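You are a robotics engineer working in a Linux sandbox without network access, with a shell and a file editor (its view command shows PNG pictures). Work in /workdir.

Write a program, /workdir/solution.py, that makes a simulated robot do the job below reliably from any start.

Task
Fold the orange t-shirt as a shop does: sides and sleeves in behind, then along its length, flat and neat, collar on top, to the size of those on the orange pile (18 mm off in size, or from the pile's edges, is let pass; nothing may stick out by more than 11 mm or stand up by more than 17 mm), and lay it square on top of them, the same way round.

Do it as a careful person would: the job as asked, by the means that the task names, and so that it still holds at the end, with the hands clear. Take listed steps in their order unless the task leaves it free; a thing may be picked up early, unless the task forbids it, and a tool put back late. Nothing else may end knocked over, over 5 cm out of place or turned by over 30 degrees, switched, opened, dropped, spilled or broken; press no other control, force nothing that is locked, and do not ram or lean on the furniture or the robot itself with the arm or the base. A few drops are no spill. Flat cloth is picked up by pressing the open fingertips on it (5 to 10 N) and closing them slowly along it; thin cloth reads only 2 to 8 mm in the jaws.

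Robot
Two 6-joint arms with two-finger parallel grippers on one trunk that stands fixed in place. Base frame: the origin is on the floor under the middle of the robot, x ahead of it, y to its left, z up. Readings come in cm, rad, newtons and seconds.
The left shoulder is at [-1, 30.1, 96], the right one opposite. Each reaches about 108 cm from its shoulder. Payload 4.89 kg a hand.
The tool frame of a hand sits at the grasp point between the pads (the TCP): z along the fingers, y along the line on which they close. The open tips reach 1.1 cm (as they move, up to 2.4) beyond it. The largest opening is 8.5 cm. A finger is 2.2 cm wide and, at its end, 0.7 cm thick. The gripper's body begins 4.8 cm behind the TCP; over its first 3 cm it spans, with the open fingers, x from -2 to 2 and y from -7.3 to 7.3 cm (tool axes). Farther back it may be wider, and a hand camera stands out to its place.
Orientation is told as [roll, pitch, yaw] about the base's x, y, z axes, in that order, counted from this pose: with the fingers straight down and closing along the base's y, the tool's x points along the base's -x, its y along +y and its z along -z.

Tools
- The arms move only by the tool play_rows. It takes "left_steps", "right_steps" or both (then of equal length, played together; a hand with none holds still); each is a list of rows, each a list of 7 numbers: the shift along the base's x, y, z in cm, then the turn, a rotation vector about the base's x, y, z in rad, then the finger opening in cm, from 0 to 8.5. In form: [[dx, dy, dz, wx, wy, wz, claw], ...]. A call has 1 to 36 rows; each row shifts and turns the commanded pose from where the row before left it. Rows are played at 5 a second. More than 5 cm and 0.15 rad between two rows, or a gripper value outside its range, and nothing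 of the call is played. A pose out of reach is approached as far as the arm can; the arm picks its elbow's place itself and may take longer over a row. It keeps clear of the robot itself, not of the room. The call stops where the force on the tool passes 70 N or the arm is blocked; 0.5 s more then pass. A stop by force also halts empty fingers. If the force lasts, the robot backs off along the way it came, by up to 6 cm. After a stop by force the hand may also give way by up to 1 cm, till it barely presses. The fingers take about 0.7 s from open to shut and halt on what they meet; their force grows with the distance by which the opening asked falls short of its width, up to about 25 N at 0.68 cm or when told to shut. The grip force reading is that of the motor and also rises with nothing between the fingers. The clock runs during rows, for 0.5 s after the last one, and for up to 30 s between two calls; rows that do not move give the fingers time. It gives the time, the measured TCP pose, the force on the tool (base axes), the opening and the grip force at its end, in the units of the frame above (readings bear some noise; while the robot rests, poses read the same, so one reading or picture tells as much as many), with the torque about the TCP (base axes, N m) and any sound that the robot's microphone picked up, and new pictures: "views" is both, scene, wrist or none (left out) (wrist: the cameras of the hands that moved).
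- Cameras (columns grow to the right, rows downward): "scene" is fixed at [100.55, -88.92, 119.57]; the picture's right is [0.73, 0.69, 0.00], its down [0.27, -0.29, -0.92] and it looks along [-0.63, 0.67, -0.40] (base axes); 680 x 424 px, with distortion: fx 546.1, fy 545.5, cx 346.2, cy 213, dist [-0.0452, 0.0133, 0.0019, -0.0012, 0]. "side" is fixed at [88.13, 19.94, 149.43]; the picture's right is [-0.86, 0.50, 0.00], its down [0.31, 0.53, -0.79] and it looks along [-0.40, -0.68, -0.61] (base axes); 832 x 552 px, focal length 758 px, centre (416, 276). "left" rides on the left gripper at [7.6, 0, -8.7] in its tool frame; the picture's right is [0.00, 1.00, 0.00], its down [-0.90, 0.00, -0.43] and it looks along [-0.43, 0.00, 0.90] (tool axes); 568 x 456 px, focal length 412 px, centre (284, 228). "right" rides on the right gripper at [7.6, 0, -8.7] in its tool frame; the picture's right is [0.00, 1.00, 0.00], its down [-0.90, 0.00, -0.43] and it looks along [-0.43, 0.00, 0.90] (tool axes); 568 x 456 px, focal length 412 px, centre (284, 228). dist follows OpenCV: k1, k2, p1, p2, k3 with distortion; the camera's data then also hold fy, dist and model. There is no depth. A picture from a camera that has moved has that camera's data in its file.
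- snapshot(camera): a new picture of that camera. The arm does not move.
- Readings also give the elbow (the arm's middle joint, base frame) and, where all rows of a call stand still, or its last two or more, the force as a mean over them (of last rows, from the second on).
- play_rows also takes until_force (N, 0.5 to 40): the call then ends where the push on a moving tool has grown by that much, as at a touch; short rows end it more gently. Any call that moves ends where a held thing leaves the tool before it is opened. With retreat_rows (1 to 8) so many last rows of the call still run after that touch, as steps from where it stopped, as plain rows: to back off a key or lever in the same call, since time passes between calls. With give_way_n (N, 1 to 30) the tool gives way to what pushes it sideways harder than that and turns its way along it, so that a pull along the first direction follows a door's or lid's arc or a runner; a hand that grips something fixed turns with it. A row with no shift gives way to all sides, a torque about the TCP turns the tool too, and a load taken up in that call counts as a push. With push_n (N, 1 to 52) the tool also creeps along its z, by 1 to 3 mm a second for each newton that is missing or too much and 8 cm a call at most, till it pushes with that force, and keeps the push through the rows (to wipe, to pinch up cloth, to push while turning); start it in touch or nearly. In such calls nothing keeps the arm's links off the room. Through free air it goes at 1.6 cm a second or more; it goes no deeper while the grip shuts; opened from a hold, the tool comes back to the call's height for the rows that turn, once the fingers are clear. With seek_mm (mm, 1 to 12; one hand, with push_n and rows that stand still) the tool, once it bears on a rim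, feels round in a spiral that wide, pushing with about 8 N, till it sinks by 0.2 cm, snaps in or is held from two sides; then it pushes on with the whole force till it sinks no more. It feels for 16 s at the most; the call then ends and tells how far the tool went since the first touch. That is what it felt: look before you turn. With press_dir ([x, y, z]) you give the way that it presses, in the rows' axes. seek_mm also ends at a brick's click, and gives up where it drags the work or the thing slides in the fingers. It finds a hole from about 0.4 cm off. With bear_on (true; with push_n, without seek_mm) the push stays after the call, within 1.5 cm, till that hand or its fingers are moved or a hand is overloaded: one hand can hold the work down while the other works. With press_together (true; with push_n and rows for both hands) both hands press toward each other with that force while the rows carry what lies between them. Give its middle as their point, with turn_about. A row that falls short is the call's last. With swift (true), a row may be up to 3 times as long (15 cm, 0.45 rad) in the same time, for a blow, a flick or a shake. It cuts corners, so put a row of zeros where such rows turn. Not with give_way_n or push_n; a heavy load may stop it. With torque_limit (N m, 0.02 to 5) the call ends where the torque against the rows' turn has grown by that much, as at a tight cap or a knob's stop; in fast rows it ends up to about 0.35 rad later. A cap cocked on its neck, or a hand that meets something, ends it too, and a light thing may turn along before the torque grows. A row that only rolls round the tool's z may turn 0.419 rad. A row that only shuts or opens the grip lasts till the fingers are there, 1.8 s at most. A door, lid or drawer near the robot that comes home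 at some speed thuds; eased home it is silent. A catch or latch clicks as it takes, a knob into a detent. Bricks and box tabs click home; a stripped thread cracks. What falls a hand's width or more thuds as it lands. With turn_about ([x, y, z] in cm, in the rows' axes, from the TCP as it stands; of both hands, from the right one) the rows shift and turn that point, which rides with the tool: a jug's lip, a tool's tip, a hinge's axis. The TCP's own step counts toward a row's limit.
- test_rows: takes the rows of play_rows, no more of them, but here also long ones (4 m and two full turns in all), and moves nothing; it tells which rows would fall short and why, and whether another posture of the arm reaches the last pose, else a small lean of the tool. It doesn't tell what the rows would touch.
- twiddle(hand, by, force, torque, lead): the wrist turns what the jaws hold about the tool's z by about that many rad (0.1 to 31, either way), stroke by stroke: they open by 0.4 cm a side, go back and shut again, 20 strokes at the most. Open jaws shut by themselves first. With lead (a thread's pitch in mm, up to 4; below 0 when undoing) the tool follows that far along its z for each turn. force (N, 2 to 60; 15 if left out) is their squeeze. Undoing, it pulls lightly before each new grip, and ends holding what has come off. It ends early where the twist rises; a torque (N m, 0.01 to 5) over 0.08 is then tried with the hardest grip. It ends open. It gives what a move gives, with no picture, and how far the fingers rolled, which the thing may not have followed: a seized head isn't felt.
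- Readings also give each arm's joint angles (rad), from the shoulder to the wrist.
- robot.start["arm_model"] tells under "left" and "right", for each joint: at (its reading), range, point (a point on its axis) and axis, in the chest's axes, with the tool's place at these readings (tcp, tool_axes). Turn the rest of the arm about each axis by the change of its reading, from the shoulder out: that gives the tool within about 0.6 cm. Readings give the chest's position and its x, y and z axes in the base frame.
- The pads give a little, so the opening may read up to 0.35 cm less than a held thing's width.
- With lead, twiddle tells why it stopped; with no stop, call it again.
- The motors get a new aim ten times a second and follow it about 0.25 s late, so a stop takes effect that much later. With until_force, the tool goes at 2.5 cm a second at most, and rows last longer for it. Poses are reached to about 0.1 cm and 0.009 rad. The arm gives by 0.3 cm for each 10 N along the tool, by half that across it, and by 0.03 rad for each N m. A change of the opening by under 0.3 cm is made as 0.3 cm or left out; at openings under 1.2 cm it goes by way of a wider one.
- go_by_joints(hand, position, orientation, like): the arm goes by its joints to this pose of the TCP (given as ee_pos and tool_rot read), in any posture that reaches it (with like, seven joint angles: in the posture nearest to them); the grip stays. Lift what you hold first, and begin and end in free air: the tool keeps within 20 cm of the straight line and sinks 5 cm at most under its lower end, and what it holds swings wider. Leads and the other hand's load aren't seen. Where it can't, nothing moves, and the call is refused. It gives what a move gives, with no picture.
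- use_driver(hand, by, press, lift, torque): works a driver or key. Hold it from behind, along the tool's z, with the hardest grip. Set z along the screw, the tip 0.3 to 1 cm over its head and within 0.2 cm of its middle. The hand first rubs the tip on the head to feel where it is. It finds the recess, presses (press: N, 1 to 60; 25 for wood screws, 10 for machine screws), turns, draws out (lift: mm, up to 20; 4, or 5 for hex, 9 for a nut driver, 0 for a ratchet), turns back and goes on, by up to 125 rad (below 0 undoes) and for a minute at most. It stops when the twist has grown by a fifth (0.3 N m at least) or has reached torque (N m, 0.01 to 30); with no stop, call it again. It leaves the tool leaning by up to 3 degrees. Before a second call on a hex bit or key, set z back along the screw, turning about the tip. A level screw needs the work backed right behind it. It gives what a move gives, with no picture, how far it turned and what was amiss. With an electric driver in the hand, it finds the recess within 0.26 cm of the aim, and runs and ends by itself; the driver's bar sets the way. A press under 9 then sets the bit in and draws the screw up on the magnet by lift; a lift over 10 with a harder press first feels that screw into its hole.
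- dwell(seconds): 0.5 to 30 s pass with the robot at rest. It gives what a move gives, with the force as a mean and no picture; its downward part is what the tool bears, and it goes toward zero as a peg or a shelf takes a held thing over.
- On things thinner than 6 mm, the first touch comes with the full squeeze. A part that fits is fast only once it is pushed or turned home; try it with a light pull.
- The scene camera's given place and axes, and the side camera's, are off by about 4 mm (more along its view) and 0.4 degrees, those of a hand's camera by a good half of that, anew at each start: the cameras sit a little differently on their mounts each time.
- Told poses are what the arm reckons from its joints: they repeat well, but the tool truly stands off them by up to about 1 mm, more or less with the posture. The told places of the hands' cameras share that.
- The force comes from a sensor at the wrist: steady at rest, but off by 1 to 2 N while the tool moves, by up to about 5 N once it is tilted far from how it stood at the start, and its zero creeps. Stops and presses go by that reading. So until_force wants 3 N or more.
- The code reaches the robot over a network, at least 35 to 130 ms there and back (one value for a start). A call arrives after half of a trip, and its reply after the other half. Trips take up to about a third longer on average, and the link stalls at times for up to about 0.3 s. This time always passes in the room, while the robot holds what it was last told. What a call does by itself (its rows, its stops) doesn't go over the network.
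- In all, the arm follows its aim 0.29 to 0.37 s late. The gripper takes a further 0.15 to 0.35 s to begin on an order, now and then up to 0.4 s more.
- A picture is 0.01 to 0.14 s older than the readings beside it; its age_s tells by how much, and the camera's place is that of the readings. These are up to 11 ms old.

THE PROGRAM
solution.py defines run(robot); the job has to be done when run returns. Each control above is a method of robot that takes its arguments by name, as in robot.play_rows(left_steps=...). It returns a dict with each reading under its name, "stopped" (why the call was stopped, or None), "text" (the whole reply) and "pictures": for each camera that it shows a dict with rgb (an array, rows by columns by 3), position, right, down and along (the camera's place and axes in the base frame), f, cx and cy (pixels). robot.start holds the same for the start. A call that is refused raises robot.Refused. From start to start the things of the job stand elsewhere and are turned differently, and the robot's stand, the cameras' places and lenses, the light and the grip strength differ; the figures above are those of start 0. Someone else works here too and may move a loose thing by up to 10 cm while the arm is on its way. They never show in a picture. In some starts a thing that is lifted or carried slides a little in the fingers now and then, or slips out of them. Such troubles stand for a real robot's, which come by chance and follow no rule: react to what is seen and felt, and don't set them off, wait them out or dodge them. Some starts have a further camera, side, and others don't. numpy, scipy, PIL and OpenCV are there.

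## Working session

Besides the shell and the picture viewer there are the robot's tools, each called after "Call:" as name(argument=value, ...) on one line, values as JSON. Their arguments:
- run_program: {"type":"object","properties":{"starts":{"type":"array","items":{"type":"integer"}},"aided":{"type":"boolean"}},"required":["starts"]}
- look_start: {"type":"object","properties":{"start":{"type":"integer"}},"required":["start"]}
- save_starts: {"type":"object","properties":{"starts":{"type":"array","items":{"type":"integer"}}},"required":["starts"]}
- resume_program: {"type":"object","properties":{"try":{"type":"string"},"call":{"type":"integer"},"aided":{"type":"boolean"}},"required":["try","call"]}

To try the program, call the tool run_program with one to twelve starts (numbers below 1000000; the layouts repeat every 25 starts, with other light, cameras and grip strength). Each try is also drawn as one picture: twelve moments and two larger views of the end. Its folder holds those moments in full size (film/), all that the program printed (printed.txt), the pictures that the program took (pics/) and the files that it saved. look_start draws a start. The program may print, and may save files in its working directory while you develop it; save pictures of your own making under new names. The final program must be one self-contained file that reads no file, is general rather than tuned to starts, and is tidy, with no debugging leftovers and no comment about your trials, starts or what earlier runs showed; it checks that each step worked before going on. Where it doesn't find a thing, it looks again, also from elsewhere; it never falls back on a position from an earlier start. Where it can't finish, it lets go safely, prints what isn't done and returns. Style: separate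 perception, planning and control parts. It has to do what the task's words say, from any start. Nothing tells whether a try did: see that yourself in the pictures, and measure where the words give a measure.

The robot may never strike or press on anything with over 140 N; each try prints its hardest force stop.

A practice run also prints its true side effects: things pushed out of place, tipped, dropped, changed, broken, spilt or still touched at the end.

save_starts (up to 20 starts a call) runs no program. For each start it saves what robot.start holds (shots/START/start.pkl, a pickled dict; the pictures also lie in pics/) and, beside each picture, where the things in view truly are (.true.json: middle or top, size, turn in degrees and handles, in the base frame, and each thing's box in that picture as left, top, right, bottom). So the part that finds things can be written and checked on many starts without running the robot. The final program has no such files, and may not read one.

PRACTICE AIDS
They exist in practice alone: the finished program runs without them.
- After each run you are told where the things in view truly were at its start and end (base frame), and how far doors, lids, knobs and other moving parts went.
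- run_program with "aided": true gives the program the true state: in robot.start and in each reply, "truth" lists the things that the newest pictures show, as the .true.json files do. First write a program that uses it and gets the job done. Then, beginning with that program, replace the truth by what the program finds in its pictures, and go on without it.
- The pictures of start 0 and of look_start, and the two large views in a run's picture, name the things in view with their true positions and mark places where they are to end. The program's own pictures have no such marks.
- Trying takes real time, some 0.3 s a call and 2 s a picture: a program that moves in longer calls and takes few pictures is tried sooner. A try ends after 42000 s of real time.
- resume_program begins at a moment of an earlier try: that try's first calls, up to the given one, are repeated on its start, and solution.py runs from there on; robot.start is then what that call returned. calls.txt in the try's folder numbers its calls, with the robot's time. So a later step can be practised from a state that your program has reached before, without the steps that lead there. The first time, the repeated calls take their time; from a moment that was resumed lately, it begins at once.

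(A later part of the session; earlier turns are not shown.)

View /workdir/view/m364.jpg

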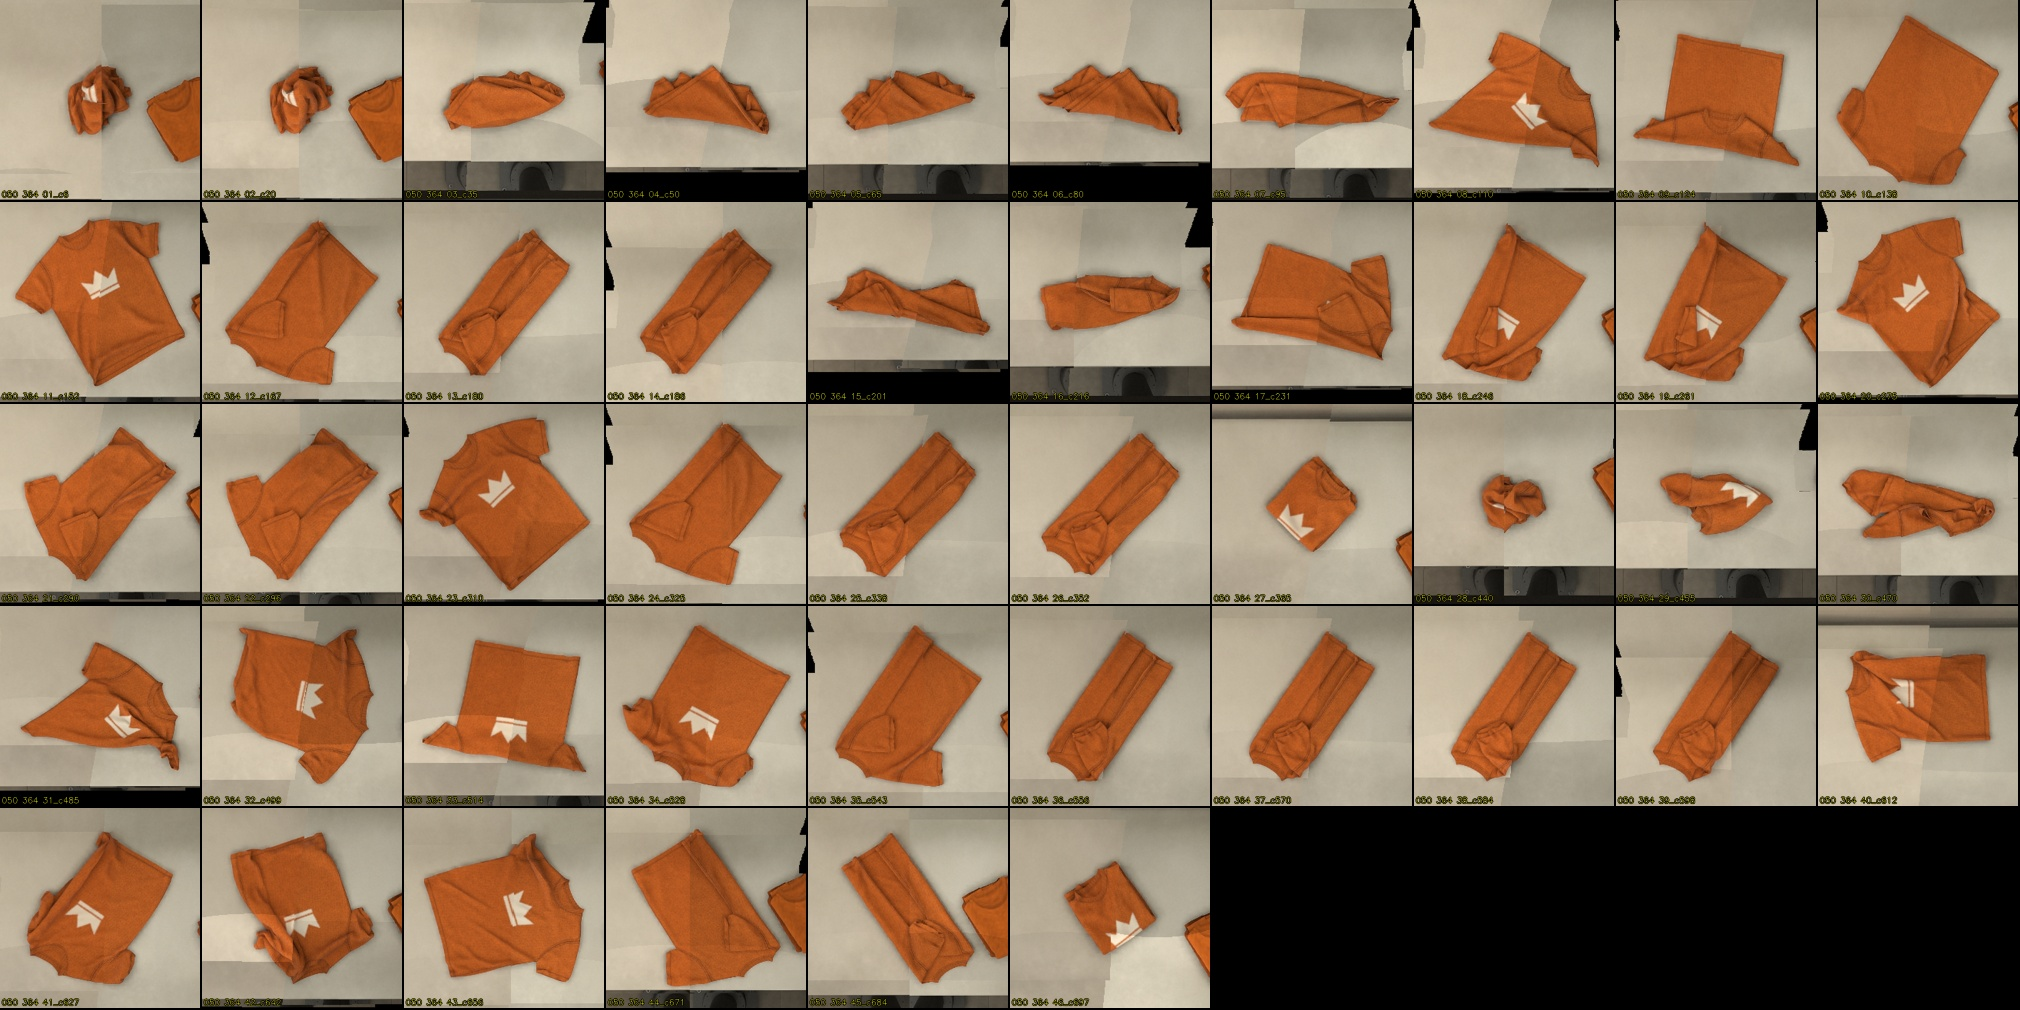

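View /workdir/view/m375.jpg

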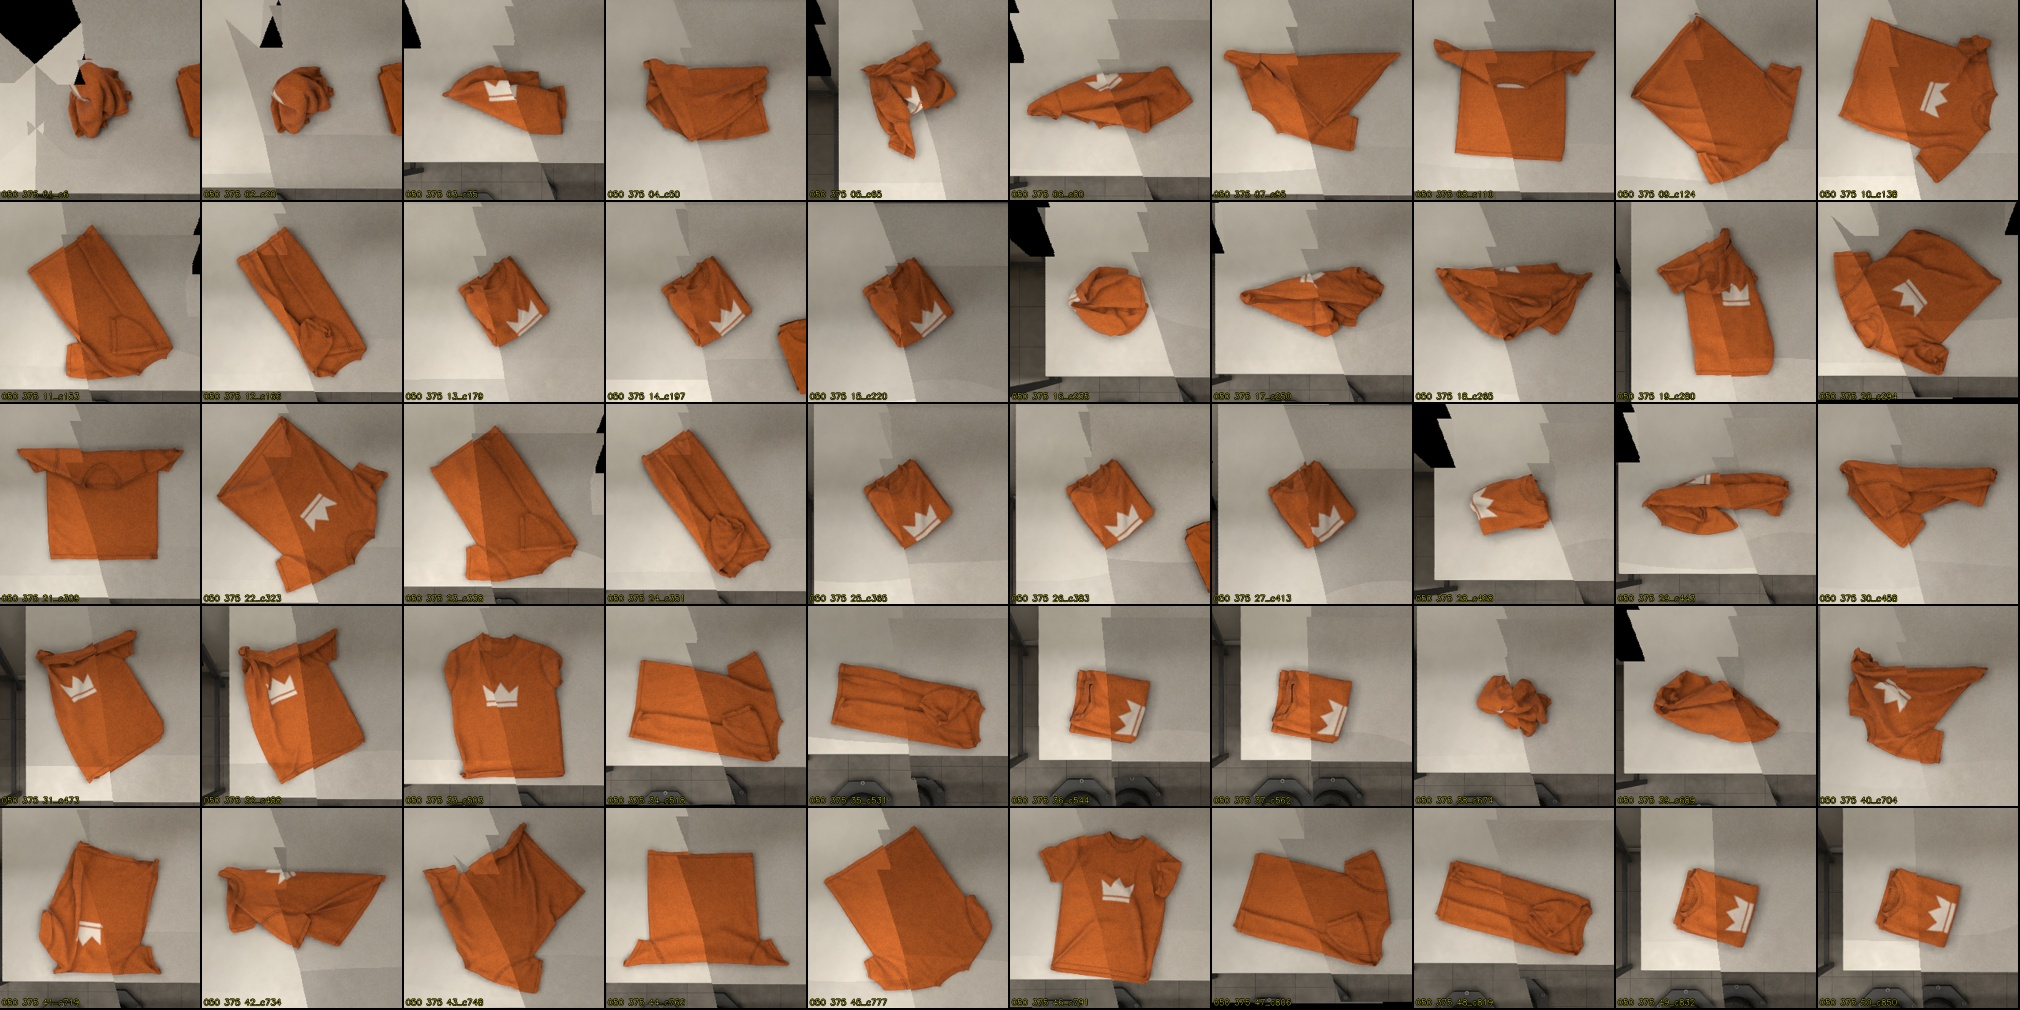

